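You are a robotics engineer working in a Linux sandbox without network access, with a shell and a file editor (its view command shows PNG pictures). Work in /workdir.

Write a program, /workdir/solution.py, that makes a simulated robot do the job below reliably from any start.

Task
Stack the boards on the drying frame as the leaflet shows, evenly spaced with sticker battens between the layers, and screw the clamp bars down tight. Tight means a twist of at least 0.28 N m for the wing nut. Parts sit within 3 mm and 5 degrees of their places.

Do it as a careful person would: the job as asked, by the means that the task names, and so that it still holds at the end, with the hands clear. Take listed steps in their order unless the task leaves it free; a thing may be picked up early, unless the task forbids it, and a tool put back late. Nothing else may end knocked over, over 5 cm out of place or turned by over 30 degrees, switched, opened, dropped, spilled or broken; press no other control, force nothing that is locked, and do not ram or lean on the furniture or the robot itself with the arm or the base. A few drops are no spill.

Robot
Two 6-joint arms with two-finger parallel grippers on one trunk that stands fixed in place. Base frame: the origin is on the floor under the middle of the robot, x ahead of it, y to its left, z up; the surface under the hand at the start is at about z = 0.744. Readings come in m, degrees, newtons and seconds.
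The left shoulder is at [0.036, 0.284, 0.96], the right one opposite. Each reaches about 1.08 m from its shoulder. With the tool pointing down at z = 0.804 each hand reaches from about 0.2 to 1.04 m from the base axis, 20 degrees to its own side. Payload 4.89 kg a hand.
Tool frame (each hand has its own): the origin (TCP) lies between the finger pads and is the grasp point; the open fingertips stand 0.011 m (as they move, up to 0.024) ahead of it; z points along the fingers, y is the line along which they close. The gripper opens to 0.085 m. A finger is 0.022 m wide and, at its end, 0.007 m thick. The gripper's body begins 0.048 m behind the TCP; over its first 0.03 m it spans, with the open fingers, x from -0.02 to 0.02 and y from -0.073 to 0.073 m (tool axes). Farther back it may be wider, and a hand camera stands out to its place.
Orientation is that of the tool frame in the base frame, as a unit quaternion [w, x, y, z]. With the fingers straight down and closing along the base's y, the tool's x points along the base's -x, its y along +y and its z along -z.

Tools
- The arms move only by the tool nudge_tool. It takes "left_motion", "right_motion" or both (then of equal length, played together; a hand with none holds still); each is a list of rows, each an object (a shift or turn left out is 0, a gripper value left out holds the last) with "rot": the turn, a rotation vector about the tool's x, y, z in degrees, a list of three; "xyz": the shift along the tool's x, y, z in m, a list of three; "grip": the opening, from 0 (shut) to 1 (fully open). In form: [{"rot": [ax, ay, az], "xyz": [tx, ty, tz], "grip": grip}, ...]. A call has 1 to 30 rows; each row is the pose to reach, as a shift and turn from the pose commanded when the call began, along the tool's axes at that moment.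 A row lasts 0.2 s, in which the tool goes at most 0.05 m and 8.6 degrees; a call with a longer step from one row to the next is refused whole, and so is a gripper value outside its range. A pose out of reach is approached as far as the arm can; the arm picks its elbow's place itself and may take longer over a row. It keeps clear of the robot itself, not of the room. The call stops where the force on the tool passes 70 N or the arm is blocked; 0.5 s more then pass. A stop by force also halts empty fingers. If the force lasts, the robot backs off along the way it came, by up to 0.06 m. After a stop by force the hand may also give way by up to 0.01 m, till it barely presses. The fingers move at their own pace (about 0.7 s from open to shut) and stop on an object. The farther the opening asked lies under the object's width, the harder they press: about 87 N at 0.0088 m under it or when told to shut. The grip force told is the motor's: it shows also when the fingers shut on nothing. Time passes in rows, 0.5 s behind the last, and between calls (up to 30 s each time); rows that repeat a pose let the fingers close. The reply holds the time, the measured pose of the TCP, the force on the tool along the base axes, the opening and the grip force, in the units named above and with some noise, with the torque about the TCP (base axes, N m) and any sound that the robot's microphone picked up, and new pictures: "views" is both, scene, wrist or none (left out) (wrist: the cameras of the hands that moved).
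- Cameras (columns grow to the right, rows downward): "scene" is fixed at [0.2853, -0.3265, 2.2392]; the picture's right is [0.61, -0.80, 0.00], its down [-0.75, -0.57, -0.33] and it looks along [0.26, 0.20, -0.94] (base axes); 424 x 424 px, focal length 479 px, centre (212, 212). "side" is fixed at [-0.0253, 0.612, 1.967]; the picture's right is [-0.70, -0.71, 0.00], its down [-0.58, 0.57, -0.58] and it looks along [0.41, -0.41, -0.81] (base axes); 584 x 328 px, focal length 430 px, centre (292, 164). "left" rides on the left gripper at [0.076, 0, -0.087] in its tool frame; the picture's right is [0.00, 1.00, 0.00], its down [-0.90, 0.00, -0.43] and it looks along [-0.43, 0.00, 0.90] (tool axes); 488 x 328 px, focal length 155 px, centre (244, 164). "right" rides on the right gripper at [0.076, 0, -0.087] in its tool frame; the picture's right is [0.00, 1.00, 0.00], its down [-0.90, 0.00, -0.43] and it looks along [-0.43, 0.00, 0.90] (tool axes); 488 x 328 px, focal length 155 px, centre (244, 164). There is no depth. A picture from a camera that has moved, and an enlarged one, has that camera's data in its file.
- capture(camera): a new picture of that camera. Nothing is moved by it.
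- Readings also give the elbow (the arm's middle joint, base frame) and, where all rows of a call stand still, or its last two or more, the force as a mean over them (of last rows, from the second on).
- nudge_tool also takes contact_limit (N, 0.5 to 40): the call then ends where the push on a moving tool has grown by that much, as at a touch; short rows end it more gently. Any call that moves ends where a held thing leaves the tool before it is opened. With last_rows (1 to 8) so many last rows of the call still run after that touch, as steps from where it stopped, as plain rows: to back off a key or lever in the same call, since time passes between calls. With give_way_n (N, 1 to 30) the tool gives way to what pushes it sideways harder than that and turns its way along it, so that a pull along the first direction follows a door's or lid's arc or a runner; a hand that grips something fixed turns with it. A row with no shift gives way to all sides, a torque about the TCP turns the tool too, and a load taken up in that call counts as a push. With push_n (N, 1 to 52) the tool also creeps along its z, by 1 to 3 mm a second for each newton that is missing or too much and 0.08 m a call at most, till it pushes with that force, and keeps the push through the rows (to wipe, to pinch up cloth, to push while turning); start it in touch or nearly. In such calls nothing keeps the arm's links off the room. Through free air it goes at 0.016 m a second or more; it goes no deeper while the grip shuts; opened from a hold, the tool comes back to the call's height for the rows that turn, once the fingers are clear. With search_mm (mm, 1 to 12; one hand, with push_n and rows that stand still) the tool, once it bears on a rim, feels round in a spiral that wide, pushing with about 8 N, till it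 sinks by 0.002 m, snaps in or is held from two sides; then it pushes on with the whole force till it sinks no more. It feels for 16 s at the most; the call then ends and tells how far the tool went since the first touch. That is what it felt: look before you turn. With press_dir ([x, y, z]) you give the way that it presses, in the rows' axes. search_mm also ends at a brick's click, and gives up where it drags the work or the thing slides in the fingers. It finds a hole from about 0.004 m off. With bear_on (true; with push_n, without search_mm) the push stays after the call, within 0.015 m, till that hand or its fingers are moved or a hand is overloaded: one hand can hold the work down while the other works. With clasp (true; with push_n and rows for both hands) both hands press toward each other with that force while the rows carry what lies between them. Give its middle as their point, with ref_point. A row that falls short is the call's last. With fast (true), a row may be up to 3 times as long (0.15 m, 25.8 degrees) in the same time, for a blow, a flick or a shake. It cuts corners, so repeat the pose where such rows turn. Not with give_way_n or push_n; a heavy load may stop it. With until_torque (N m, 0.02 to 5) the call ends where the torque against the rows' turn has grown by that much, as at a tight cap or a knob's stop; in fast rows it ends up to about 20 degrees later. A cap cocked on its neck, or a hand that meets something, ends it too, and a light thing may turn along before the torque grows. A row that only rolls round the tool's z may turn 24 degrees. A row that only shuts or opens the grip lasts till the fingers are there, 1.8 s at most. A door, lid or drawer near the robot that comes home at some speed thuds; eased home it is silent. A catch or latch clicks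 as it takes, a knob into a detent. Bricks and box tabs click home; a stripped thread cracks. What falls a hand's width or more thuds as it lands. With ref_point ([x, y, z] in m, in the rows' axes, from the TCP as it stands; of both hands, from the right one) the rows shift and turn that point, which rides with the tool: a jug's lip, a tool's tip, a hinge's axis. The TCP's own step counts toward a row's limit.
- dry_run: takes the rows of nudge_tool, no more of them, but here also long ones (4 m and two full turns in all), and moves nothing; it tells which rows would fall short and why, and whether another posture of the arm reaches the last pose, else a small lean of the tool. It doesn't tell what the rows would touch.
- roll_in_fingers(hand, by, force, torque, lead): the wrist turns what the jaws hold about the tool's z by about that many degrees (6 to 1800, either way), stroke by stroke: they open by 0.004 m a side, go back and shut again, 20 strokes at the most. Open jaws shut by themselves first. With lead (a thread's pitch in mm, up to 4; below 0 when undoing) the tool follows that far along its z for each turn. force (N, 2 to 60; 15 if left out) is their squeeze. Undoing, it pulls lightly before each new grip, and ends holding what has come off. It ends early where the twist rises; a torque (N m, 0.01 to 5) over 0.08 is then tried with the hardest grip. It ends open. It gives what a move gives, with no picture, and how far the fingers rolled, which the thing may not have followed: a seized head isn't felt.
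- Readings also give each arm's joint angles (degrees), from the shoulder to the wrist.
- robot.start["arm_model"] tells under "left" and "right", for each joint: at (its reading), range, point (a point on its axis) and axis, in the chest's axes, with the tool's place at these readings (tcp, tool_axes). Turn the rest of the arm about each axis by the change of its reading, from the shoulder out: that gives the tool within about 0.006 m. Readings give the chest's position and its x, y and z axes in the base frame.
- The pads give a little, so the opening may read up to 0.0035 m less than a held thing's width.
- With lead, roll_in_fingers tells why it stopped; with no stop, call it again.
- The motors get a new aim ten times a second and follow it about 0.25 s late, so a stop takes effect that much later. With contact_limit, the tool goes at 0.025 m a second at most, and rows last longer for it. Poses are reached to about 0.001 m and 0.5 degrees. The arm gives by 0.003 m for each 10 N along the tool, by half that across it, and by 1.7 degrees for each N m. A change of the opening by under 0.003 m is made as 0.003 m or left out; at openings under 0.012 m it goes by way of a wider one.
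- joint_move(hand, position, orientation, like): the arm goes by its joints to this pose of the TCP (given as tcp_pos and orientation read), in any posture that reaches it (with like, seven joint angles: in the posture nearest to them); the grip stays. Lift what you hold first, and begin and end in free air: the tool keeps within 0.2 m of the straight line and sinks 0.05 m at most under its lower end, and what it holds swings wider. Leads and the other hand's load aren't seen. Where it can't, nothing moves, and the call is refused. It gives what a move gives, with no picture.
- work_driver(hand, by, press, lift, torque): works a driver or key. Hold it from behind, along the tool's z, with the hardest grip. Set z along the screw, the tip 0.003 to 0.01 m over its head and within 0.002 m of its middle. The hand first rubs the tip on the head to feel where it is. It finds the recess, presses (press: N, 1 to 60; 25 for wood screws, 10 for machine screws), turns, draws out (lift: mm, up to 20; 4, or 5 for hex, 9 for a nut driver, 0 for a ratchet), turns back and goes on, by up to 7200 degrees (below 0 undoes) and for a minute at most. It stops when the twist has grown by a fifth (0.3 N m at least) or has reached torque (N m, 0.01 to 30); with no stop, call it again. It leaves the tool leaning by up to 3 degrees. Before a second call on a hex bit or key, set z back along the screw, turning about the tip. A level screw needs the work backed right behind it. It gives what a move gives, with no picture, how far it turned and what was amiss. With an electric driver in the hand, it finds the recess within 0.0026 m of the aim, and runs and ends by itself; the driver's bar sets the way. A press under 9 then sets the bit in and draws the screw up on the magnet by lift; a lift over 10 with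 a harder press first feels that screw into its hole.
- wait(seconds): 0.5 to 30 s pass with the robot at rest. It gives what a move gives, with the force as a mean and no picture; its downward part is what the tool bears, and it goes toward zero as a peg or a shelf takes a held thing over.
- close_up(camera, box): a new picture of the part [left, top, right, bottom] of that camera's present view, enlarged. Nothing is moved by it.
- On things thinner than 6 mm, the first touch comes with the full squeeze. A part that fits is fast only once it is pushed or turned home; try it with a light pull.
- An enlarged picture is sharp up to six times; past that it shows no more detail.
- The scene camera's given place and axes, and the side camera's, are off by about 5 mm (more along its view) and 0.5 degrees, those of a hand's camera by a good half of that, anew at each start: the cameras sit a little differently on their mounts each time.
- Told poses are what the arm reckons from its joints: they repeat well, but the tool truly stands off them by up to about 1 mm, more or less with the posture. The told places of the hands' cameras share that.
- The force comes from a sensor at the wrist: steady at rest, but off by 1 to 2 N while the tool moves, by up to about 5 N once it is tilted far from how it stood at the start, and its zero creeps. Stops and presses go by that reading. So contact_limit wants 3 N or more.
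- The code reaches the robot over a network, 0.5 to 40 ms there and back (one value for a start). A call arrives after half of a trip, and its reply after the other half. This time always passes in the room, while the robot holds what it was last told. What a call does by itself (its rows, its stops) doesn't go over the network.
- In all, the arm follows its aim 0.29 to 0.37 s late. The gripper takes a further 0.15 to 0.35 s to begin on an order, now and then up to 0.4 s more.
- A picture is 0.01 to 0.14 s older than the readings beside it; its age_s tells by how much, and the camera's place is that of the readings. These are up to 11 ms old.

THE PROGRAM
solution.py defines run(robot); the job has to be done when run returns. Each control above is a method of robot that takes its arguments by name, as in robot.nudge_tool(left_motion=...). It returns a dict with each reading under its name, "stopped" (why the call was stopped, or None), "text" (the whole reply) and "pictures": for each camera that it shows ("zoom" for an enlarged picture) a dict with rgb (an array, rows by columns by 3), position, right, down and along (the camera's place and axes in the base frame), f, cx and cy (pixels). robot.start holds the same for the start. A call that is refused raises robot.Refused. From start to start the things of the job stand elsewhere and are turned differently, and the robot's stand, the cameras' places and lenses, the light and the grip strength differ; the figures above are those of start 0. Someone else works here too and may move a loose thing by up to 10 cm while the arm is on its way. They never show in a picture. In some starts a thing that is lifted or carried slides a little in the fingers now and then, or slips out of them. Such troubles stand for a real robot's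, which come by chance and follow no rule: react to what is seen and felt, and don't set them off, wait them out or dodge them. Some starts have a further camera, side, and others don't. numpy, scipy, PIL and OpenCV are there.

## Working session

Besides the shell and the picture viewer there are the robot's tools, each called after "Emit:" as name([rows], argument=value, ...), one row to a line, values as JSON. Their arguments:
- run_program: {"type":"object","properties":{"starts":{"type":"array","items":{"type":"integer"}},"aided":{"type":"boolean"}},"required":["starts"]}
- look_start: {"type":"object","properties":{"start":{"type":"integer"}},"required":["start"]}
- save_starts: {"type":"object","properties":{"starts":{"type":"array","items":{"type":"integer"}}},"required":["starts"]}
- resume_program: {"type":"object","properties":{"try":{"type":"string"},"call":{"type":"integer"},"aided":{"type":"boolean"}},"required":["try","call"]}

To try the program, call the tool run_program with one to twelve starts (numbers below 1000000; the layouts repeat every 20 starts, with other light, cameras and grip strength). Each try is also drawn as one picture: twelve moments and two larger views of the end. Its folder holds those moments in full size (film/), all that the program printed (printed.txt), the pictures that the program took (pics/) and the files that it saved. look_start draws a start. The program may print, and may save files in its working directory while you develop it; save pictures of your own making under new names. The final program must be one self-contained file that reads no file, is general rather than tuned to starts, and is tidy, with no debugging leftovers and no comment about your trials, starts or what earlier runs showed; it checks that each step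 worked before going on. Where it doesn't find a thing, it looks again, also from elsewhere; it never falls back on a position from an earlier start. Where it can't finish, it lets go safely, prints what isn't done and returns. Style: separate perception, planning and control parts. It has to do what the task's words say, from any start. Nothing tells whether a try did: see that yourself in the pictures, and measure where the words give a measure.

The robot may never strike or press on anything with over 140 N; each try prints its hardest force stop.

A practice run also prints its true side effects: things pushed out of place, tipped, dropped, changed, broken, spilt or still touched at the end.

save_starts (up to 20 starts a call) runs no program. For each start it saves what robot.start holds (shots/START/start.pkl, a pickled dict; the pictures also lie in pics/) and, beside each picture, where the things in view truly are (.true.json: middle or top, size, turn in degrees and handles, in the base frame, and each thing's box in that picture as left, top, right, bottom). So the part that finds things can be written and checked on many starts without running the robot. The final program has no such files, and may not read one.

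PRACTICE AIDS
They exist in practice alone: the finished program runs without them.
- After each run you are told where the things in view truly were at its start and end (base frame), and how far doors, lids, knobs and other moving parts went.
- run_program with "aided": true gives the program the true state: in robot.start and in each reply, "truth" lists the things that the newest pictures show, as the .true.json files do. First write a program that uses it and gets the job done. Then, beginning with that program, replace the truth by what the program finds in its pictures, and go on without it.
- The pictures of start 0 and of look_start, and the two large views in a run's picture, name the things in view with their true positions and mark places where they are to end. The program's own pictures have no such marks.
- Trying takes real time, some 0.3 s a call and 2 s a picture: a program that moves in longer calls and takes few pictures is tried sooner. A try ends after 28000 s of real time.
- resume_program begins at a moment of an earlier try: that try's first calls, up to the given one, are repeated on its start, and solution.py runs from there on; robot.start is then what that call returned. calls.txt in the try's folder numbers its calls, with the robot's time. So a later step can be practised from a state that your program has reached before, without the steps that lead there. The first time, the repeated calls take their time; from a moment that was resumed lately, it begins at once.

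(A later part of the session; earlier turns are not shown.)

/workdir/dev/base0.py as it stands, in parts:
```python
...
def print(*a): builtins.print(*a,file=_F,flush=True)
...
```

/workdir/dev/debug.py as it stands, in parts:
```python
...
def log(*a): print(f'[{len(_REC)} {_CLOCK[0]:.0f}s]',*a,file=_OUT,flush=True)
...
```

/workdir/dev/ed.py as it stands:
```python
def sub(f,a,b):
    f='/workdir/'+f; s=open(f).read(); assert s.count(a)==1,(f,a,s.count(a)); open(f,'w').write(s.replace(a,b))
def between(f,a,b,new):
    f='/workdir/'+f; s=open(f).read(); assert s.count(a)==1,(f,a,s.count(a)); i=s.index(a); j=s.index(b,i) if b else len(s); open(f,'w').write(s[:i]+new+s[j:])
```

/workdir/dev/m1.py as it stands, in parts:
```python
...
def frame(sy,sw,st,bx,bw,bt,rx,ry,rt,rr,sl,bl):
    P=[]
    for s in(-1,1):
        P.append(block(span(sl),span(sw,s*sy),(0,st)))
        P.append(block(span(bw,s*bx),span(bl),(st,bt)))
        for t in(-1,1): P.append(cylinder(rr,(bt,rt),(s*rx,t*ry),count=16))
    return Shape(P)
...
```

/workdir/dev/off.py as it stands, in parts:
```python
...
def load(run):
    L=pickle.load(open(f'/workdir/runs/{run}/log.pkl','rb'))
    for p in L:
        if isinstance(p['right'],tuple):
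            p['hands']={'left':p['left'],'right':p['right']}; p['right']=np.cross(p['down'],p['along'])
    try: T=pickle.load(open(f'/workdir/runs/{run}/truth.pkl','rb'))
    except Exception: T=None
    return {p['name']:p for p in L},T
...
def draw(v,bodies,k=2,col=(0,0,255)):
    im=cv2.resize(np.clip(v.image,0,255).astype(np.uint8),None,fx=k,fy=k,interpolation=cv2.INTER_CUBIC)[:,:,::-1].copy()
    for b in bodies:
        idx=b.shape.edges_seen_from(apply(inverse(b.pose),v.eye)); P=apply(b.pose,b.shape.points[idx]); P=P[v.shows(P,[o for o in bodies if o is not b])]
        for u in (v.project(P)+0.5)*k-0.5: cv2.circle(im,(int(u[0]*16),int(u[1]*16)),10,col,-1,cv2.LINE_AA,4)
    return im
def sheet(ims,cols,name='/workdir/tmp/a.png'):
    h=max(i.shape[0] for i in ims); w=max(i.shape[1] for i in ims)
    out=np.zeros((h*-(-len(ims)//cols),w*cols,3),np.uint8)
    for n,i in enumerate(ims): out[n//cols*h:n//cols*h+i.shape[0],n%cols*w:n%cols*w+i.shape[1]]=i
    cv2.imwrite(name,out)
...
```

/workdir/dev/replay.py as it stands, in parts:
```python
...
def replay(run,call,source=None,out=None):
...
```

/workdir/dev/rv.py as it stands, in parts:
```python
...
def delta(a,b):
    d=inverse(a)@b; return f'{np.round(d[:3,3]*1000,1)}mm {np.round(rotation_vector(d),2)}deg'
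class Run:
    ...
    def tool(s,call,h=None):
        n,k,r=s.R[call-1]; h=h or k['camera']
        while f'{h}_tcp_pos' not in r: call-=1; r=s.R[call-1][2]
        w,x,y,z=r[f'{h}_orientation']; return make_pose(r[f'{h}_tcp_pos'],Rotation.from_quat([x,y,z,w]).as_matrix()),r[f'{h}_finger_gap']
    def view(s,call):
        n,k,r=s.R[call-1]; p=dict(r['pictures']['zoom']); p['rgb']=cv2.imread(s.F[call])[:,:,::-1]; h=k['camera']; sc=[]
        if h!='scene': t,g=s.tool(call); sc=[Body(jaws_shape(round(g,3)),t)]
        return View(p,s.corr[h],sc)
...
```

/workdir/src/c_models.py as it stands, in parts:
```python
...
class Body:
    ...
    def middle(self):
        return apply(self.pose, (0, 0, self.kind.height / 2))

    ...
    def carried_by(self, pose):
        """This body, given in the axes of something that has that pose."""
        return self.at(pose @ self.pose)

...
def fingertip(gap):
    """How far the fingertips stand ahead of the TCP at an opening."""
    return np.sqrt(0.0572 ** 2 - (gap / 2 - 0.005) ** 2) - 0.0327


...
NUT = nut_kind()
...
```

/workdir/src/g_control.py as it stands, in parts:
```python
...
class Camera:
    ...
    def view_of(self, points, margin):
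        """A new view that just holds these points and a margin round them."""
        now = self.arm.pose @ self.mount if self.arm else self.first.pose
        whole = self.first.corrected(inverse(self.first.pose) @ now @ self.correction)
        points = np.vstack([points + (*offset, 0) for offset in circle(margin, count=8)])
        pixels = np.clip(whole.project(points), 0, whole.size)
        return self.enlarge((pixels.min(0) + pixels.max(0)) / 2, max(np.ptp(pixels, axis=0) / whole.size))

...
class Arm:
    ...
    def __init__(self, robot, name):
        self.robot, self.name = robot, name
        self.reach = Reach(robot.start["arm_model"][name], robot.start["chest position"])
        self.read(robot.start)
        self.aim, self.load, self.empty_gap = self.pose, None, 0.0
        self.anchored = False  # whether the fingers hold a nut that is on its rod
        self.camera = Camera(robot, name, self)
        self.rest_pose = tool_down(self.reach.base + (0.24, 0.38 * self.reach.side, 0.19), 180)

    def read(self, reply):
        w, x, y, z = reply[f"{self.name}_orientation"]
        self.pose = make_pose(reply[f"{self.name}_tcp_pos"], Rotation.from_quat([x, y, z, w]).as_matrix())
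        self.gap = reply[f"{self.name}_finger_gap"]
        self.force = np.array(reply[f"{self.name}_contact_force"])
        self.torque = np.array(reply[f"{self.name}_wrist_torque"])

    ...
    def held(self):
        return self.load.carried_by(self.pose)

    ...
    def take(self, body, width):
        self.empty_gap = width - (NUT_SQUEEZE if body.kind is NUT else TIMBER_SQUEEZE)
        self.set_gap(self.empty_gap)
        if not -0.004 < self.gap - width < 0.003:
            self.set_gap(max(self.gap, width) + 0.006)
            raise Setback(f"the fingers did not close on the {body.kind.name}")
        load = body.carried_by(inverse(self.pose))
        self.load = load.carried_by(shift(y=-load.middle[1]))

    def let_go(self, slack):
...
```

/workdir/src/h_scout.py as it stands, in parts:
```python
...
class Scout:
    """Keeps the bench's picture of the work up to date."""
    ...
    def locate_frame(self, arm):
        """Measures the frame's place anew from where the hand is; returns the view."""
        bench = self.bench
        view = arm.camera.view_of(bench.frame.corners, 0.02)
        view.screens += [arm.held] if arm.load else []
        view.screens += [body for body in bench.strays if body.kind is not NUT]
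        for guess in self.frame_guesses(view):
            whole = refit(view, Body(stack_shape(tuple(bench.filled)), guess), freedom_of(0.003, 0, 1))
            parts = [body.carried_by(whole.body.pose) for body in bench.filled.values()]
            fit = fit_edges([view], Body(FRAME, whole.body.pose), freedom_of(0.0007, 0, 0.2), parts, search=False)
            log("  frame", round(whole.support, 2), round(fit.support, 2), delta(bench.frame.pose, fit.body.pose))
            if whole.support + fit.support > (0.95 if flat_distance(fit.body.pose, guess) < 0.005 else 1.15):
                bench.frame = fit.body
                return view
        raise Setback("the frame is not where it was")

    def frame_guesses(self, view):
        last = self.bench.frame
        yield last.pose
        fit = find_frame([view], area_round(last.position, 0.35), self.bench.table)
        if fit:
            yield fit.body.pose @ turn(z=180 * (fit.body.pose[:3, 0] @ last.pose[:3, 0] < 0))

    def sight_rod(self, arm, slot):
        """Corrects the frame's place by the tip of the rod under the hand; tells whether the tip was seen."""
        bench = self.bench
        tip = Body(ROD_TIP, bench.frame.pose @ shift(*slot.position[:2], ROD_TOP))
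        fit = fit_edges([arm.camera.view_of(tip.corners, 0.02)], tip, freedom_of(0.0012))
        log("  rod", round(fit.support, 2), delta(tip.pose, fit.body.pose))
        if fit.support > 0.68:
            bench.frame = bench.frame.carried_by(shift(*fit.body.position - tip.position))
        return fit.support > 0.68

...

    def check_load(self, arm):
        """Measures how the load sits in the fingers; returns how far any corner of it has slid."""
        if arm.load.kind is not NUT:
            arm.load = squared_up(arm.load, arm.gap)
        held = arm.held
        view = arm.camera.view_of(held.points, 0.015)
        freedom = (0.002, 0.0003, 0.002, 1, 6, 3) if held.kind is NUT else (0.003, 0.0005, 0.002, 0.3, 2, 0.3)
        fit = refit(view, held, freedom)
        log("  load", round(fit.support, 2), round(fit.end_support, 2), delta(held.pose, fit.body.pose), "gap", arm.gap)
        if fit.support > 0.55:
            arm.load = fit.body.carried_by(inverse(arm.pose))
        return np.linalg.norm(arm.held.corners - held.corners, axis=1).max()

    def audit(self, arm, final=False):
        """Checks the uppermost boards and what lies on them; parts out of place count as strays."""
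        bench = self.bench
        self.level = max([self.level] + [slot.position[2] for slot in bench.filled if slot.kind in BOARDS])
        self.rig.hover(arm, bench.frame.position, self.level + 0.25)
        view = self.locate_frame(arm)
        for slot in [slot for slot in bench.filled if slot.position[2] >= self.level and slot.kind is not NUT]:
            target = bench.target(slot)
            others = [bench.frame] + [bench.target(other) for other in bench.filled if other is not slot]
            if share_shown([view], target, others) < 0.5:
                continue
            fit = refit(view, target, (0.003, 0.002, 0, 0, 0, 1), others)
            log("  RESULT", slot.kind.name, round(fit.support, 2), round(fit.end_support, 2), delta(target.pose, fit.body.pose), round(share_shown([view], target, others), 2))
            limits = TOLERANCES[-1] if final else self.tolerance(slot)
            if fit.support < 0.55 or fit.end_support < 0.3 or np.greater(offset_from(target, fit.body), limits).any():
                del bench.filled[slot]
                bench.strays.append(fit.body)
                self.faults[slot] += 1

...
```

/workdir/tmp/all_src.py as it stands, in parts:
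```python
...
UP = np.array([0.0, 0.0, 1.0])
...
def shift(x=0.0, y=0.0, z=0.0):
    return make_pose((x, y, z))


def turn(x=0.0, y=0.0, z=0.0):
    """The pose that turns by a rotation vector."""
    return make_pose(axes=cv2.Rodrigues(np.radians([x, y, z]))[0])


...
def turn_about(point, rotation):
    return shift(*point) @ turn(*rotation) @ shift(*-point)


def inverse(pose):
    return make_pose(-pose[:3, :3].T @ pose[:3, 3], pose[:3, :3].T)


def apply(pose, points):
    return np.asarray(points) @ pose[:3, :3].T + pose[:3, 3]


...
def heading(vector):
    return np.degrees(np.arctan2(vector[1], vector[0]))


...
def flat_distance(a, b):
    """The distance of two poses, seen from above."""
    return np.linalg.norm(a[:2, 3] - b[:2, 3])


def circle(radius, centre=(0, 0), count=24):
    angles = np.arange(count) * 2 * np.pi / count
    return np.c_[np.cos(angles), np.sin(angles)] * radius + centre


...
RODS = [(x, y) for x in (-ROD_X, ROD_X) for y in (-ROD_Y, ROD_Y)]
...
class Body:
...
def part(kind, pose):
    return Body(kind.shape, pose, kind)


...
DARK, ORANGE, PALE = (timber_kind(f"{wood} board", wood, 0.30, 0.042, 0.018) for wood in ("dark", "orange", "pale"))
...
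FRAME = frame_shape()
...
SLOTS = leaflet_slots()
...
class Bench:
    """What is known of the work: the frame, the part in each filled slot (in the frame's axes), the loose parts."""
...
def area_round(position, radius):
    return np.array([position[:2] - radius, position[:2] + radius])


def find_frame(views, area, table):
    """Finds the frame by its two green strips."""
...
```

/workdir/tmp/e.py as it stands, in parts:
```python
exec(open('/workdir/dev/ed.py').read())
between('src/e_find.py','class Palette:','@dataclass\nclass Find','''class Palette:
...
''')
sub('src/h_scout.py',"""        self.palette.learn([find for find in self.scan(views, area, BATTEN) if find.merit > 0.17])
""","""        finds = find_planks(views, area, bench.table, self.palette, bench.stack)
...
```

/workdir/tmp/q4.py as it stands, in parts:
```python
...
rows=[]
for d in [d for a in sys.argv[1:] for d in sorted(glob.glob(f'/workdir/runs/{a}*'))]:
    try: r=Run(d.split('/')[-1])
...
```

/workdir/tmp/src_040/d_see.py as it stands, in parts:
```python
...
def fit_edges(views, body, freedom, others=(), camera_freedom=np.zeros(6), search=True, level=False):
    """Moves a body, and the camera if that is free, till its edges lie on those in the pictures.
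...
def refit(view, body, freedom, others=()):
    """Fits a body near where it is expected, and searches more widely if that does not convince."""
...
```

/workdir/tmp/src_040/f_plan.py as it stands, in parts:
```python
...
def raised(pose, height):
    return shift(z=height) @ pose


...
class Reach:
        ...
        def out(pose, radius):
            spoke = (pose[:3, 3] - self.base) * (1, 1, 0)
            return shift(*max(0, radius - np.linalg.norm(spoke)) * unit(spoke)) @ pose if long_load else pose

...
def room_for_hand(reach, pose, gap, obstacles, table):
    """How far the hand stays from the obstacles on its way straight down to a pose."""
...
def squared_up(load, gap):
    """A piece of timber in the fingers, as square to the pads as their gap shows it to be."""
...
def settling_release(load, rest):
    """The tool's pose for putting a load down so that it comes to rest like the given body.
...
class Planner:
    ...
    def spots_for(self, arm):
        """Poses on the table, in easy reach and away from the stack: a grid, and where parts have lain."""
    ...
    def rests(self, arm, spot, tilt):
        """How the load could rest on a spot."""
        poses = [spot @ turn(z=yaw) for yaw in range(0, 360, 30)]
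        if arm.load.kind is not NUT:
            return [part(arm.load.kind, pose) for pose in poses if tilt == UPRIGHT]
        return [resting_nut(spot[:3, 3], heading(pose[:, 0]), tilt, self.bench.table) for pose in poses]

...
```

```bash
cd /workdir && cat > tmp/q8.py <<'EOF'
import sys; sys.path.insert(0,'/workdir/dev')
from replay import replay
m,job=replay('/workdir/runs/042_start411',394)
import pickle
a=job.rig.arms[1]; b=job.bench
pickle.dump(dict(load=a.load.pose,corr=a.camera.correction,frame=b.frame.pose),open('/workdir/tmp/l411.pkl','wb'))
EOF
python3 tmp/q8.py; cat > tmp/q9.py <<'EOF'
exec(open('/workdir/dev/rv.py').read())
r=Run('042_start411'); D=pickle.load(open('/workdir/tmp/l411.pkl','rb')); r.corr['left']=D['corr']; ims=[]
for c in (393,395,399,401):
    v=r.view(c); held=part(PALE,r.tool(c)[0]@D['load']); fr=(0.003, 0.0005, 0.002, 0.3, 2, 0.3)
    f=fit_edges([v],held,fr); g=refit(v,held,fr)
    print(c,round(f.support,2),round(f.end_support,2),round(f.quality,2),delta(held.pose,f.body.pose),'|',round(g.support,2),round(g.quality,2),delta(held.pose,g.body.pose))
    ims.append(draw(v,[held],1.4))
sheet(ims,2)
EOF
python3 tmp/q9.py; grep -n "def quality" -A3 src/d_see.py
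```

```text
393 0.93 1.0 0.95 [ 0.   0.1 -0. ]mm [-0.    0.   -0.16]deg | 0.93 0.95 [ 0.   0.1 -0. ]mm [-0.    0.   -0.16]deg
395 0.74 0.63 0.72 [-1.3 -0.3  2.3]mm [ 0.02 -2.3  -0.3 ]deg | 0.81 0.78 [-5.4  2.3 22.2]mm [ 0.8  -0.01  0.3 ]deg
399 1.0 1.0 1.0 [-0.7  0.3  1.4]mm [-0.05  0.47 -0.09]deg | 1.0 1.0 [-0.7  0.3  1.4]mm [-0.05  0.47 -0.09]deg
401 0.98 1.0 0.99 [-0.2  0.3  1.3]mm [-0.05  0.33 -0.11]deg | 0.98 0.99 [-0.2  0.3  1.3]mm [-0.05  0.33 -0.11]deg
118:    def quality(self):
119-        return 0.8 * self.support + 0.2 * self.end_support
120-
121-
```

View /workdir/tmp/a.png

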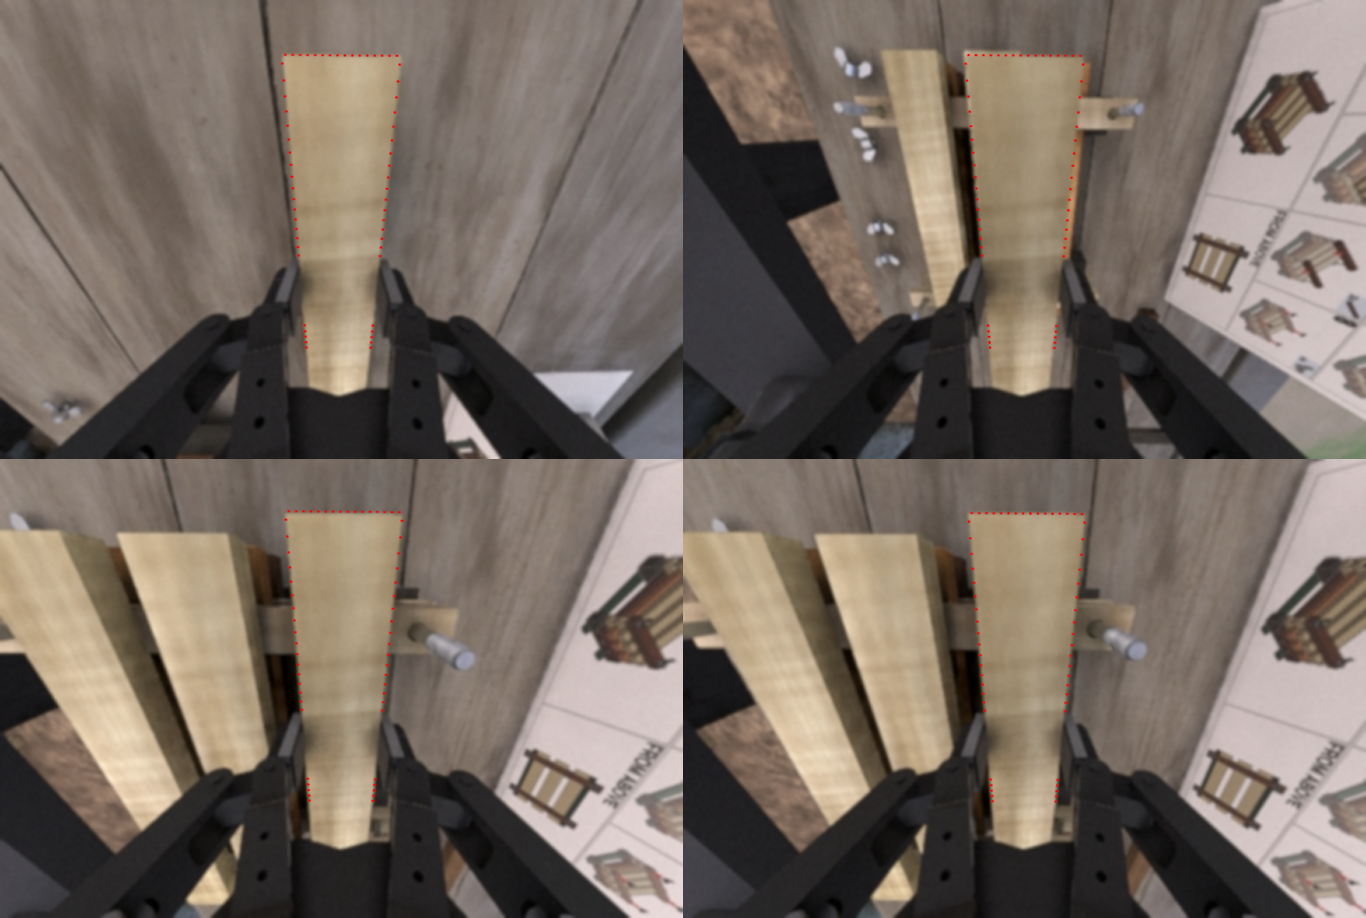

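```bash
cd /workdir && cat > tmp/q10.py <<'EOF'
import glob,re,numpy as np
n=0
for f in sorted(glob.glob('/workdir/runs/0[34]*/out.txt')):
    L=[l for l in open(f) if '  load ' in l]
    for i,l in enumerate(L):
        n+=1
        d=np.array(re.findall(r'\[([-\d\. e]+)\]mm',l)[0].split(),float)
        if np.abs(d).max()>7: print(f[14:26],re.sub(r'\s+',' ',l)[:80],'->',re.sub(r'\s+',' ',L[i+1])[:50] if i+1<len(L) else '')
print(n)
EOF
python3 tmp/q10.py | tail -25; cat > tmp/q8.py <<'EOF'
import sys; sys.path.insert(0,'/workdir/dev')
from replay import replay
import numpy as np
m,job=replay('/workdir/runs/042_start411',438)
a=job.rig.arms[1]; b=job.bench; P=job.planner
spots=P.spots_for(a); print(len(spots),a.load.pose)
rest=P.rests(a,spots[0],0)[0]; pose=m.settling_release(a.load,rest); print(pose[:3,3]-(0,0,b.table),m.room_for_hand(a.reach,pose,a.gap+0.005,[],b.table))
EOF
python3 tmp/q8.py; grep -n "^def settling_release" -A16 src/f_plan.py;  grep -n "^def squared_up" -A14 src/*.py | cut -d- -f3-
```

```text
034_start301 [129 283s] load 0.99 1.0 [ 6.5 0.5 -18.1]mm [ -0.68 -20.45 -0.55]deg gap 0.0423  -> [133 287s] load 1.0 1.0 [ 0.5 -0.2 -0.5]mm [-0.23 
037_start326 [137 290s] load 0.98 0.98 [11.2 0. 0.7]mm [ 0.18 -18.4 0.1 ]deg gap 0.0419  -> [139 291s] load 0.98 0.97 [-0.5 -0.1 -0.1]mm [-0.1
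038_start306 [362 622s] load 1.0 1.0 [ 2.2 0.1 -11.8]mm [ 0. -5.47 0.12]deg gap 0.042  -> [364 624s] load 1.0 1.0 [-0. -0.3 -0.6]mm [ 0.03 -
038_start349 [368 675s] load 0.85 0.65 [-2.1 -1. 13.3]mm [-0.35 3.1 -0.04]deg gap 0.042  -> [372 680s] load 0.89 1.0 [ 2.2 0.4 -2.9]mm [-0.03 
040_start410 [112 215s] load 0.8 0.66 [8.9 0.2 0.1]mm [-0.24 -0.33 -0.1 ]deg gap 0.042  -> [114 217s] load 0.84 0.81 [ 0.2 -0.2 -0.3]mm [-0.0
042_start411 [395 705s] load 0.81 0.67 [-5.4 2.3 22.2]mm [ 0.8 -0.01 0.3 ]deg gap 0.0421  -> [399 709s] load 0.83 0.88 [ 1.1 0.8 -4.4]mm [-0.08
5001
Setback: the pale board does not go down into its place
Setback: there is no free place for the pale board
Setback: there is no free place for the pale board
Setback: there is no free place for the pale board
Setback: there is no free place for the pale board
Setback: there is no free place for the pale board
Setback: there is no free place for the pale board
Setback: there is no free place for the pale board
Setback: there is no free place for the pale board
Setback: there is no free place for the pale board
Setback: there is no free place for the pale board
Setback: there is no free place for the pale board
223:def settling_release(load, rest):
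224-    """The tool's pose for putting a load down so that it comes to rest like the given body.
225-
226-    Where the tool would have to lean far for that, the load is let go on an edge, and settles by itself.
227-    """
228-    pose = rest.pose @ inverse(load.pose)
229-    upright = swing_between(pose[:3, 2], -UP)
230-    spared = np.clip(np.linalg.norm(upright) - 36, 0, 56) * (0.55 if load.kind is NUT else 0.8)
231-    pose = turn_about(rest.position, spared * unit(upright)) @ pose
232-    return raised(pose, rest.bottom - load.carried_by(pose).bottom)
233-
234-
235-def release_slack(load):
236-    """How far each finger opens to let a load settle on the table."""
237-    return 0.008 if load.kind is NUT else 0.004
238-
239-
src/f_plan.py:213:def squared_up(load, gap):
    """A piece of timber in the fingers, as square to the pads as their gap shows it to be."""
    axis = 1 + np.argmax(np.abs(load.pose[1, 1:3]))
    play = max(gap - (load.kind.width, load.kind.height)[axis - 1] - 0.0001, 0) * CANT_PER_GAP
    swing = swing_between(load.pose[:3, axis] * np.sign(load.pose[1, axis]), np.eye(3)[1])
    lengthwise = load.pose[:3, 0]
    pivot = load.middle - (load.middle @ lengthwise) * lengthwise
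    return load.carried_by(turn_about(pivot, swing - np.clip(swing @ lengthwise, -play, play) * lengthwise))


def settling_release(load, rest):
    """The tool's pose for putting a load down so that it comes to rest like the given body.

    Where the tool would have to lean far for that, the load is let go on an edge, and settles by itself.
    """Traceback (most recent call last):
  File "/workdir/tmp/q8.py", line 4, in <module>
    m,job=replay('/workdir/runs/042_start411',438)
          ~~~~~~^^^^^^^^^^^^^^^^^^^^^^^^^^^^^^^^^^
  File "/workdir/dev/replay.py", line 31, in replay
    try: m._run(m._Rec(Replay(run,call)))
         ~~~~~~^^^^^^^^^^^^^^^^^^^^^^^^^^
  File "/workdir/runs/042_start411/solution.py", line 2489, in _run
    job=Job(robot); job.work(); log('DONE')
                    ~~~~~~~~^^
  File "/workdir/runs/042_start411/solution.py", line 2115, in work
    self.persist(self.advance)
    ~~~~~~~~~~~~^^^^^^^^^^^^^^
  File "/workdir/runs/042_start411/solution.py", line 2131, in persist
    raise GiveUp(reason)
old.GiveUp: there is no free place for the pale board
```

```bash
cd /workdir && cat > tmp/e1.py <<'EOF'
exec(open('/workdir/dev/ed.py').read())
G='src/g_control.py'; H='src/h_scout.py'; F='src/f_plan.py'
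sub(F,"""    return raised(pose, rest.bottom - load.carried_by(pose).bottom)
""","""    tips = apply(pose, fingertip(load.kind.width) * UP)
    return raised(pose, rest.bottom - min(load.carried_by(pose).bottom, tips[2]))
""")
sub(G,"""        self.anchored = False  # whether""","""        self.former_loads = []  # how the load sat each time before it was seen to have slid
        self.anchored = False  # whether""")
sub(G,"""        self.load = load.carried_by(shift(y=-load.middle[1]))
""","""        self.load, self.former_loads = load.carried_by(shift(y=-load.middle[1])), []
""")
between(H,"    def check_load(self","    def audit(self",'''    def check_load(self, arm):
        """Measures how the load sits in the fingers; returns how far any corner of it has slid.

        Edges in the background can feign a slide, so the places where it sat before are tried as well.
        """
        if arm.load.kind is not NUT:
            arm.load = squared_up(arm.load, arm.gap)
        held = arm.held
        view = arm.camera.view_of(held.points, 0.015)
        freedom = (0.002, 0.0003, 0.002, 1, 6, 3) if held.kind is NUT else (0.003, 0.0005, 0.002, 0.3, 2, 0.3)
        fits = [fit_edges([view], load.carried_by(arm.pose), freedom) for load in arm.former_loads]
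        fit = max(fits + [refit(view, held, freedom)], key=lambda fit: fit.quality)
        log("  load", round(fit.support, 2), round(fit.end_support, 2), delta(held.pose, fit.body.pose), "gap", arm.gap)
        slide, rise = np.linalg.norm(fit.body.corners - held.corners, axis=1).max(), fit.body.middle[2] - held.middle[2]
        if fit.support < (0.92 if rise > 0.006 else 0.55):
            return 0.0
        if slide > 0.004:
            arm.former_loads.append(arm.load)
        arm.load = fit.body.carried_by(inverse(arm.pose))
        return slide

''')
EOF
python3 tmp/e1.py; grep -n "^def fingertip" -A4 src/c_models.py; sed -n '/^def find_frame/,/^def find_leaflet/p' src/e_find.py;  sed -n '/^def stack_shape/,/^$/p' src/*.py; grep -n "^def \|^class " src/d_see.py src/e_find.py
```

```text
140:def fingertip(gap):
141-    """How far the fingertips stand ahead of the TCP at an opening."""
142-    return np.sqrt(0.0572 ** 2 - (gap / 2 - 0.005) ** 2) - 0.0327
143-
144-
def find_frame(views, area, table):
    """Finds the frame by its two green strips."""
    def strips(mean):
        pieces = [mean(x, y, 0.055, 0.03) - np.maximum(mean(x, y - 0.04, 0.055, 0.02), mean(x, y + 0.04, 0.055, 0.02))
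                  for x in (-0.055, 0, 0.055) for y in (-STRIP_Y, STRIP_Y)]
        return (np.min(pieces, axis=0) + np.mean(pieces, axis=0)) / 2

    top = TopMap(views, area, table + STRIP_TOP, 0.004)
    fits = []
    for _, pose in top.scan(top.colours[..., 1] - top.colours[..., 0], strips, 0.08, step=3.0)[:3]:
        fit = fit_edges(views, Body(FRAME, shift(z=-STRIP_TOP) @ pose), freedom_of(0.006, 0.008, 2.0))
        fits.append(fit_edges(views, fit.body, freedom_of(0.003, 0.005, 0.7)))
    return max(fits, key=lambda fit: fit.support, default=None)


def find_leaflet(view, area, table):
def stack_shape(slots):
    """The frame with the timber in those slots, as one rigid thing."""
    return Shape(FRAME.prisms + [block(span(slot.kind.length), span(slot.kind.width), (0, slot.kind.height), slot.pose)
                                 for slot in slots if slot.kind is not NUT])

src/d_see.py:7:class View:
src/d_see.py:55:class EdgeTrace:
src/d_see.py:110:class Fit:
src/d_see.py:122:def fit_edges(views, body, freedom, others=(), camera_freedom=np.zeros(6), search=True, level=False):
src/d_see.py:148:def searched_step(traces):
src/d_see.py:158:def solved_step(traces, total):
src/d_see.py:171:def refit(view, body, freedom, others=()):
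src/d_see.py:181:def freedom_of(level=0.0, height=0.0, yaw=0.0, tilt=0.0):
src/d_see.py:185:def calibrate_camera(views, frame):
src/e_find.py:10:class TopMap:
src/e_find.py:73:def commonest(colours):
src/e_find.py:81:def area_round(position, radius):
src/e_find.py:85:def find_frame(views, area, table):
src/e_find.py:100:def find_leaflet(view, area, table):
src/e_find.py:121:def plank_score(kind):
src/e_find.py:136:def top_face(body):
src/e_find.py:140:def share_shown(views, body, others=()):
src/e_find.py:145:def colours_at(views, points, others=()):
src/e_find.py:150:def share_like(colours, colour):
src/e_find.py:155:def both_ends_seen(views, body, colour, others=()):
src/e_find.py:169:class Palette:
src/e_find.py:204:class Find:
src/e_find.py:215:def find_planks(views, area, table, palette, others=()):
src/e_find.py:238:def without_overlaps(finds):
src/e_find.py:246:class WoodCloud:
src/e_find.py:276:def plank_along(kind, ends, roll=0.0):
src/e_find.py:283:def fit_fallen_plank(views, kind, lines, known):
src/e_find.py:293:def find_fallen_plank(views, last, area, table, palette, known):
src/e_find.py:322:def small_things(views, area, floor, others):
src/e_find.py:333:def likeliest_rest(view, spot, floor, others):
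src/e_find.py:348:def fit_resting_nut(view, nut, others):
src/e_find.py:355:def find_nuts(views, area, floor, others, likely):
src/e_find.py:366:def settle_nut(steep_view, slant_view, nut, sinkings, others):
```

```bash
cd /workdir && cat > tmp/e1.py <<'EOF'
exec(open('/workdir/dev/ed.py').read())
H='src/h_scout.py'
sub(H,"(0.95 if flat_distance(fit.body.pose, guess) < 0.005 else 1.15):","(0.95 if flat_distance(fit.body.pose, bench.frame.pose) < 0.005 else 1.2):")
between(H,"    def frame_guesses(self","    def sight_rod(self",'''    def frame_guesses(self, view):
        """Where the frame was, where its strips show it, and, as boards may hide them, turned or shifted a bit."""
        last = self.bench.frame
        yield last.pose
        fit = find_frame([view], area_round(last.position, 0.35), self.bench.table)
        if fit:
            yield fit.body.pose @ turn(z=180 * (fit.body.pose[:3, 0] @ last.pose[:3, 0] < 0))
        for angle, rod in itertools.product((-10, -20), RODS):
            yield last.pose @ turn_about(np.array([*rod, 0]), angle * UP)
        for distance in (0.03, 0.06, 0.09):
            yield from (shift(*offset) @ last.pose for offset in circle(distance, count=round(200 * distance)))

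''')
EOF
python3 tmp/e1.py; cat > tmp/q9.py <<'EOF'
exec(open('/workdir/dev/rv.py').read())
r=Run('042_start400'); v=r.view(929)
class O: pass
def attempt(pose):
    s=Scout.__new__(Scout); s.bench=b=Bench(); b.frame=Body(FRAME,pose); b.table=r.table; b.filled={x:x for x in SLOTS}
    a=O(); a.load=None; a.camera=O(); a.camera.view_of=lambda *x:r.view(929); t=time.time(); S.clear()
    try: s.locate_frame(a); ok=1
    except Setback: ok=0
    print(ok,len(S),round(time.time()-t),b.frame.position,round(heading(b.frame.pose[:,0]),1),'best false',max(S[:-1],default=0),'last',S[-1]); return b.frame.pose
S=[]
def log(*a): S.append(round(a[1]+a[2],2))
P=attempt(r.frame.pose); rng=np.random.default_rng(1)
for i in range(5): attempt(shift(*rng.uniform(-.07,.07,2))@P@turn(z=rng.uniform(-5,5)))
EOF
python3 tmp/q9.py
```

```text
1 2 2 [ 0.681 -0.017  0.744] 79.1 best false 0.65 last 1.74
1 24 16 [ 0.681 -0.017  0.744] 79.1 best false 1.05 last 1.74
1 21 16 [ 0.681 -0.017  0.744] 79.1 best false 0.83 last 1.73
1 4 3 [ 0.681 -0.017  0.744] 79.1 best false 0.83 last 1.74
1 26 19 [ 0.681 -0.017  0.744] 79.1 best false 1.11 last 1.74
1 15 11 [ 0.681 -0.017  0.744] 79.1 best false 1.1 last 1.74
```

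```bash
cd /workdir && sed -i 's/< 0.005 else 1.2):/< 0.005 else 1.3):/' src/h_scout.py && dev/build.sh && python3 - <<'EOF'
import numpy as np
from scipy import ndimage
print(ndimage.median_filter([0.2,0.2,0.2,0.9],3,mode="mirror"), ndimage.median_filter([0.2,0.2,0.2,0.5,0.9],3,mode="mirror"))
EOF
python3 -m pyflakes solution.py 2>/dev/null | head
```

```text
[0.2 0.2 0.2 0.2] [0.2 0.2 0.2 0.5 0.5]
```

Emit:
run_program(starts=[400,409,411,331])

```text
start 400: the program ran to its end; ended at 2015 s after 1153 calls; force stops 0; side effects: none; picture: runs/043_start400/film.png
truly, at the start (base frame, m): drying frame middle [0.654, -0.04, 0.824], turned -84.0 degrees; dark board middle [0.386, 0.262, 0.753], turned -79.0 degrees; dark board middle [0.67, 0.352, 0.753], turned -80.0 degrees; dark board middle [0.496, -0.377, 0.753], turned -81.0 degrees; sticker batten middle [0.627, -0.377, 0.751], turned -86.0 degrees; sticker batten middle [0.681, -0.371, 0.751], turned -80.0 degrees; orange board middle [0.462, 0.275, 0.753], turned -79.0 degrees; orange board middle [0.608, 0.308, 0.753], turned -82.0 degrees; orange board middle [0.878, 0.271, 0.753], turned -93.0 degrees; sticker batten middle [0.731, -0.359, 0.751], turned -80.0 degrees; sticker batten middle [0.779, -0.335, 0.751], turned -81.0 degrees; pale board middle [0.537, 0.31, 0.753], turned -82.0 degrees; pale board middle [0.755, 0.352, 0.753], turned -78.0 degrees; pale board middle [0.56, -0.392, 0.753], turned -81.0 degrees; clamp bar middle [0.838, -0.371, 0.755], turned -82.0 degrees; clamp bar middle [0.913, -0.382, 0.755], turned -80.0 degrees
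truly, at the end (base frame, m): drying frame middle [0.655, -0.038, 0.824], turned -86.0 degrees; dark board middle [0.655, -0.039, 0.799], turned -86.0 degrees; dark board middle [0.717, -0.034, 0.799], turned -86.0 degrees; dark board middle [0.593, -0.042, 0.799], turned -86.0 degrees; sticker batten middle [0.647, 0.071, 0.847], turned 4.0 degrees; sticker batten middle [0.664, -0.148, 0.846], turned -176.0 degrees; orange board middle [0.593, -0.043, 0.831], turned -86.0 degrees; orange board middle [0.655, -0.039, 0.831], turned -86.0 degrees; orange board middle [0.716, -0.034, 0.831], turned -86.0 degrees; sticker batten middle [0.647, 0.071, 0.815], turned 4.0 degrees; sticker batten middle [0.664, -0.147, 0.815], turned 4.0 degrees; pale board middle [0.592, -0.043, 0.862], turned -86.0 degrees; pale board middle [0.717, -0.035, 0.863], turned -86.0 degrees; pale board middle [0.655, -0.038, 0.863], turned -86.0 degrees; clamp bar middle [0.664, -0.149, 0.882], turned -176.0 degrees; clamp bar middle [0.647, 0.071, 0.883], turned 4.0 degrees
Setback: a pose was out of the left arm's reach
The stack is built and all wing nuts are tight.

start 409: the program ran to its end; ended at 1885 s after 1061 calls; force stops 0; side effects: none; picture: runs/043_start409/film.png
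truly, at the start (base frame, m): drying frame middle [0.537, -0.001, 0.827], turned -92.0 degrees; dark board middle [0.318, 0.352, 0.756], turned -93.0 degrees; dark board middle [0.618, 0.343, 0.756], turned -92.0 degrees; dark board middle [0.255, -0.349, 0.756], turned -92.0 degrees; sticker batten middle [0.418, -0.376, 0.754], turned -91.0 degrees; sticker batten middle [0.487, -0.297, 0.754], turned -93.0 degrees; orange board middle [0.402, 0.331, 0.756], turned -93.0 degrees; orange board middle [0.54, 0.378, 0.756], turned -98.0 degrees; orange board middle [0.741, 0.253, 0.756], turned -94.0 degrees; sticker batten middle [0.525, -0.337, 0.754], turned -94.0 degrees; sticker batten middle [0.573, -0.39, 0.754], turned -94.0 degrees; pale board middle [0.465, 0.343, 0.756], turned -93.0 degrees; pale board middle [0.687, 0.329, 0.756], turned -94.0 degrees; pale board middle [0.361, -0.345, 0.756], turned -94.0 degrees; clamp bar middle [0.645, -0.341, 0.758], turned -98.0 degrees; clamp bar middle [0.703, -0.349, 0.758], turned -94.0 degrees
truly, at the end (base frame, m): drying frame middle [0.536, -0.001, 0.827], turned -93.0 degrees; dark board middle [0.537, 0.0, 0.802], turned -93.0 degrees; dark board middle [0.474, 0.003, 0.802], turned -93.0 degrees; dark board middle [0.598, -0.004, 0.802], turned 87.0 degrees; sticker batten middle [0.543, 0.109, 0.849], turned -3.0 degrees; sticker batten middle [0.53, -0.11, 0.818], turned -3.0 degrees; orange board middle [0.537, 0.0, 0.834], turned -93.0 degrees; orange board middle [0.474, 0.002, 0.834], turned -93.0 degrees; orange board middle [0.598, -0.005, 0.834], turned -93.0 degrees; sticker batten middle [0.543, 0.109, 0.818], turned -3.0 degrees; sticker batten middle [0.531, -0.11, 0.85], turned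 -3.0 degrees; pale board middle [0.537, -0.001, 0.865], turned -93.0 degrees; pale board middle [0.474, 0.003, 0.865], turned -93.0 degrees; pale board middle [0.598, -0.004, 0.865], turned -93.0 degrees; clamp bar middle [0.53, -0.111, 0.885], turned -3.0 degrees; clamp bar middle [0.542, 0.109, 0.885], turned -3.0 degrees
Setback: the sticker batten is no longer where it was
The stack is built and all wing nuts are tight.

start 411: the program ran to its end; ended at 2023 s after 1125 calls; force stops 0; side effects: none; picture: runs/043_start411/film.png
truly, at the start (base frame, m): drying frame middle [0.537, -0.024, 0.818], turned -95.0 degrees; dark board middle [0.359, 0.353, 0.747], turned -91.0 degrees; dark board middle [0.662, 0.381, 0.747], turned -94.0 degrees; dark board middle [0.311, -0.395, 0.747], turned -94.0 degrees; sticker batten middle [0.45, -0.342, 0.745], turned -94.0 degrees; sticker batten middle [0.492, -0.363, 0.745], turned -95.0 degrees; orange board middle [0.446, 0.332, 0.747], turned -94.0 degrees; orange board middle [0.594, 0.297, 0.747], turned -94.0 degrees; orange board middle [0.803, 0.294, 0.747], turned -92.0 degrees; sticker batten middle [0.562, -0.332, 0.745], turned -97.0 degrees; sticker batten middle [0.617, -0.34, 0.745], turned -94.0 degrees; pale board middle [0.505, 0.319, 0.747], turned -95.0 degrees; pale board middle [0.723, 0.306, 0.747], turned -96.0 degrees; pale board middle [0.382, -0.364, 0.747], turned -91.0 degrees; clamp bar middle [0.675, -0.346, 0.749], turned 92.0 degrees; clamp bar middle [0.775, -0.397, 0.749], turned -98.0 degrees
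truly, at the end (base frame, m): drying frame middle [0.537, -0.024, 0.818], turned -95.0 degrees; dark board middle [0.537, -0.026, 0.793], turned -95.0 degrees; dark board middle [0.475, -0.02, 0.793], turned -95.0 degrees; dark board middle [0.599, -0.029, 0.793], turned -95.0 degrees; sticker batten middle [0.527, -0.135, 0.84], turned -5.0 degrees; sticker batten middle [0.547, 0.084, 0.84], turned -5.0 degrees; orange board middle [0.475, -0.02, 0.824], turned -95.0 degrees; orange board middle [0.537, -0.025, 0.824], turned -95.0 degrees; orange board middle [0.6, -0.03, 0.824], turned -95.0 degrees; sticker batten middle [0.528, -0.134, 0.809], turned -5.0 degrees; sticker batten middle [0.547, 0.085, 0.808], turned -5.0 degrees; pale board middle [0.537, -0.025, 0.856], turned -95.0 degrees; pale board middle [0.599, -0.03, 0.856], turned -95.0 degrees; pale board middle [0.475, -0.019, 0.856], turned -95.0 degrees; clamp bar middle [0.528, -0.134, 0.876], turned 175.0 degrees; clamp bar middle [0.546, 0.085, 0.876], turned -5.0 degrees
Setback: the orange board slipped out of the fingers
Setback: the sticker batten slipped out of the fingers
Setback: the clamp bar slipped out of the fingers
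Setback: the wing nut slipped out of the fingers
The stack is built and all wing nuts are tight.

start 331: the program ran to its end; ended at 1789 s after 1052 calls; force stops 0; side effects: none; picture: runs/043_start331/film.png
truly, at the start (base frame, m): drying frame middle [0.537, -0.024, 0.818], turned -95.0 degrees; dark board middle [0.359, 0.353, 0.747], turned -91.0 degrees; dark board middle [0.662, 0.381, 0.747], turned -94.0 degrees; dark board middle [0.311, -0.395, 0.747], turned -94.0 degrees; sticker batten middle [0.45, -0.342, 0.745], turned -94.0 degrees; sticker batten middle [0.492, -0.363, 0.745], turned -95.0 degrees; orange board middle [0.446, 0.332, 0.747], turned -94.0 degrees; orange board middle [0.594, 0.297, 0.747], turned -94.0 degrees; orange board middle [0.803, 0.294, 0.747], turned -92.0 degrees; sticker batten middle [0.562, -0.332, 0.745], turned -97.0 degrees; sticker batten middle [0.617, -0.34, 0.745], turned -94.0 degrees; pale board middle [0.505, 0.319, 0.747], turned -95.0 degrees; pale board middle [0.723, 0.306, 0.747], turned -96.0 degrees; pale board middle [0.382, -0.364, 0.747], turned -91.0 degrees; clamp bar middle [0.675, -0.346, 0.749], turned 92.0 degrees; clamp bar middle [0.775, -0.397, 0.749], turned -98.0 degrees
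truly, at the end (base frame, m): drying frame middle [0.537, -0.024, 0.818], turned -95.0 degrees; dark board middle [0.537, -0.024, 0.793], turned -96.0 degrees; dark board middle [0.476, -0.018, 0.793], turned -95.0 degrees; dark board middle [0.599, -0.03, 0.793], turned 85.0 degrees; sticker batten middle [0.527, -0.134, 0.84], turned -6.0 degrees; sticker batten middle [0.549, 0.085, 0.84], turned -6.0 degrees; orange board middle [0.475, -0.018, 0.824], turned -96.0 degrees; orange board middle [0.537, -0.025, 0.824], turned -96.0 degrees; orange board middle [0.599, -0.031, 0.824], turned -96.0 degrees; sticker batten middle [0.527, -0.134, 0.809], turned -5.0 degrees; sticker batten middle [0.548, 0.085, 0.808], turned -5.0 degrees; pale board middle [0.537, -0.024, 0.856], turned -96.0 degrees; pale board middle [0.599, -0.03, 0.856], turned -96.0 degrees; pale board middle [0.475, -0.018, 0.856], turned -96.0 degrees; clamp bar middle [0.526, -0.134, 0.876], turned 174.0 degrees; clamp bar middle [0.547, 0.085, 0.876], turned -6.0 degrees
The stack is built and all wing nuts are tight.
```

```bash
cd /workdir; python3 tmp/q4.py 043; cat > dev/tq.py <<'EOF'
# tq.py runs : twist against turned angle for each nut (grey lines each 1 N m; magenta = finger gap)
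import sys,glob,re,cv2,numpy as np
D=[d for a in sys.argv[1:] for d in sorted(glob.glob(f'/workdir/runs/{a}*'))]; W,H=340,min(220,1300//len(D)); K=(H-10)/3.0
im=np.full((H*len(D),W*4,3),255,np.uint8)
for r,d in enumerate(D):
    N={}; cur=None
    for l in open(d+'/out.txt'):
        w=l.split()
        if 'TIGHTEN' in l: cur=N.setdefault(int(w[3]),dict(a=0,n=-1,P=[])); cur['n']+=1; last=None
        elif cur and '  stroke' in l:
            roll=float(w[4]); T=float(re.findall(r'\[([-\d\. e]+)\]',l)[1].split()[2]); g=float(re.findall(r'\] (0\.\d+) \[',l)[0])
            cur['a']+=0 if last is None else (roll-last+20)%180-20; last=roll; cur['P'].append((cur['a'],T,2 if stopped else cur['n'],g))
        stopped='~' in l
    for k,n in N.items():
        x0,y0=(k-15)*W,(r+1)*H-5
        for t,c in((0,(0,0,0)),(1,(200,200,200)),(2,(200,200,200))): cv2.line(im,(x0,int(y0-t*K)),(x0+W-8,int(y0-t*K)),c)
        for a,T,j,g in n['P']:
            cv2.circle(im,(int(x0+a*0.9),int(y0-T*K)),2,[(255,0,0),(0,140,255),(0,0,255),(255,0,255),(0,0,0)][min(j,4)],-1)
            cv2.circle(im,(int(x0+a*0.9),int(y0-(2+(g-0.017)*100)*K)),1,(255,0,255),-1)
        cv2.putText(im,f"{d[-3:]} n{k} {n['a']:.0f}deg",(x0+2,r*H+12),0,0.4,(0,0,0))
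cv2.imwrite('/workdir/tmp/a.png',im)
EOF
python3 dev/tq.py 043
```

```text
2017 2018 409 15 r l [2242] [2194]
2017 2018 400 15 r r [2211] [2322]
2018 2018 411 15 r r [2191] [2196]
2018 2018 400 18 l l [2312, 2312] [2202]
2019 2017 411 18 l r [2419] [2190]
2019 2019 331 15 r r [2195] [2207]
2019 2018 409 18 l r [2397] [2195]
2019 2020 331 18 l l [2460] [2194]
```

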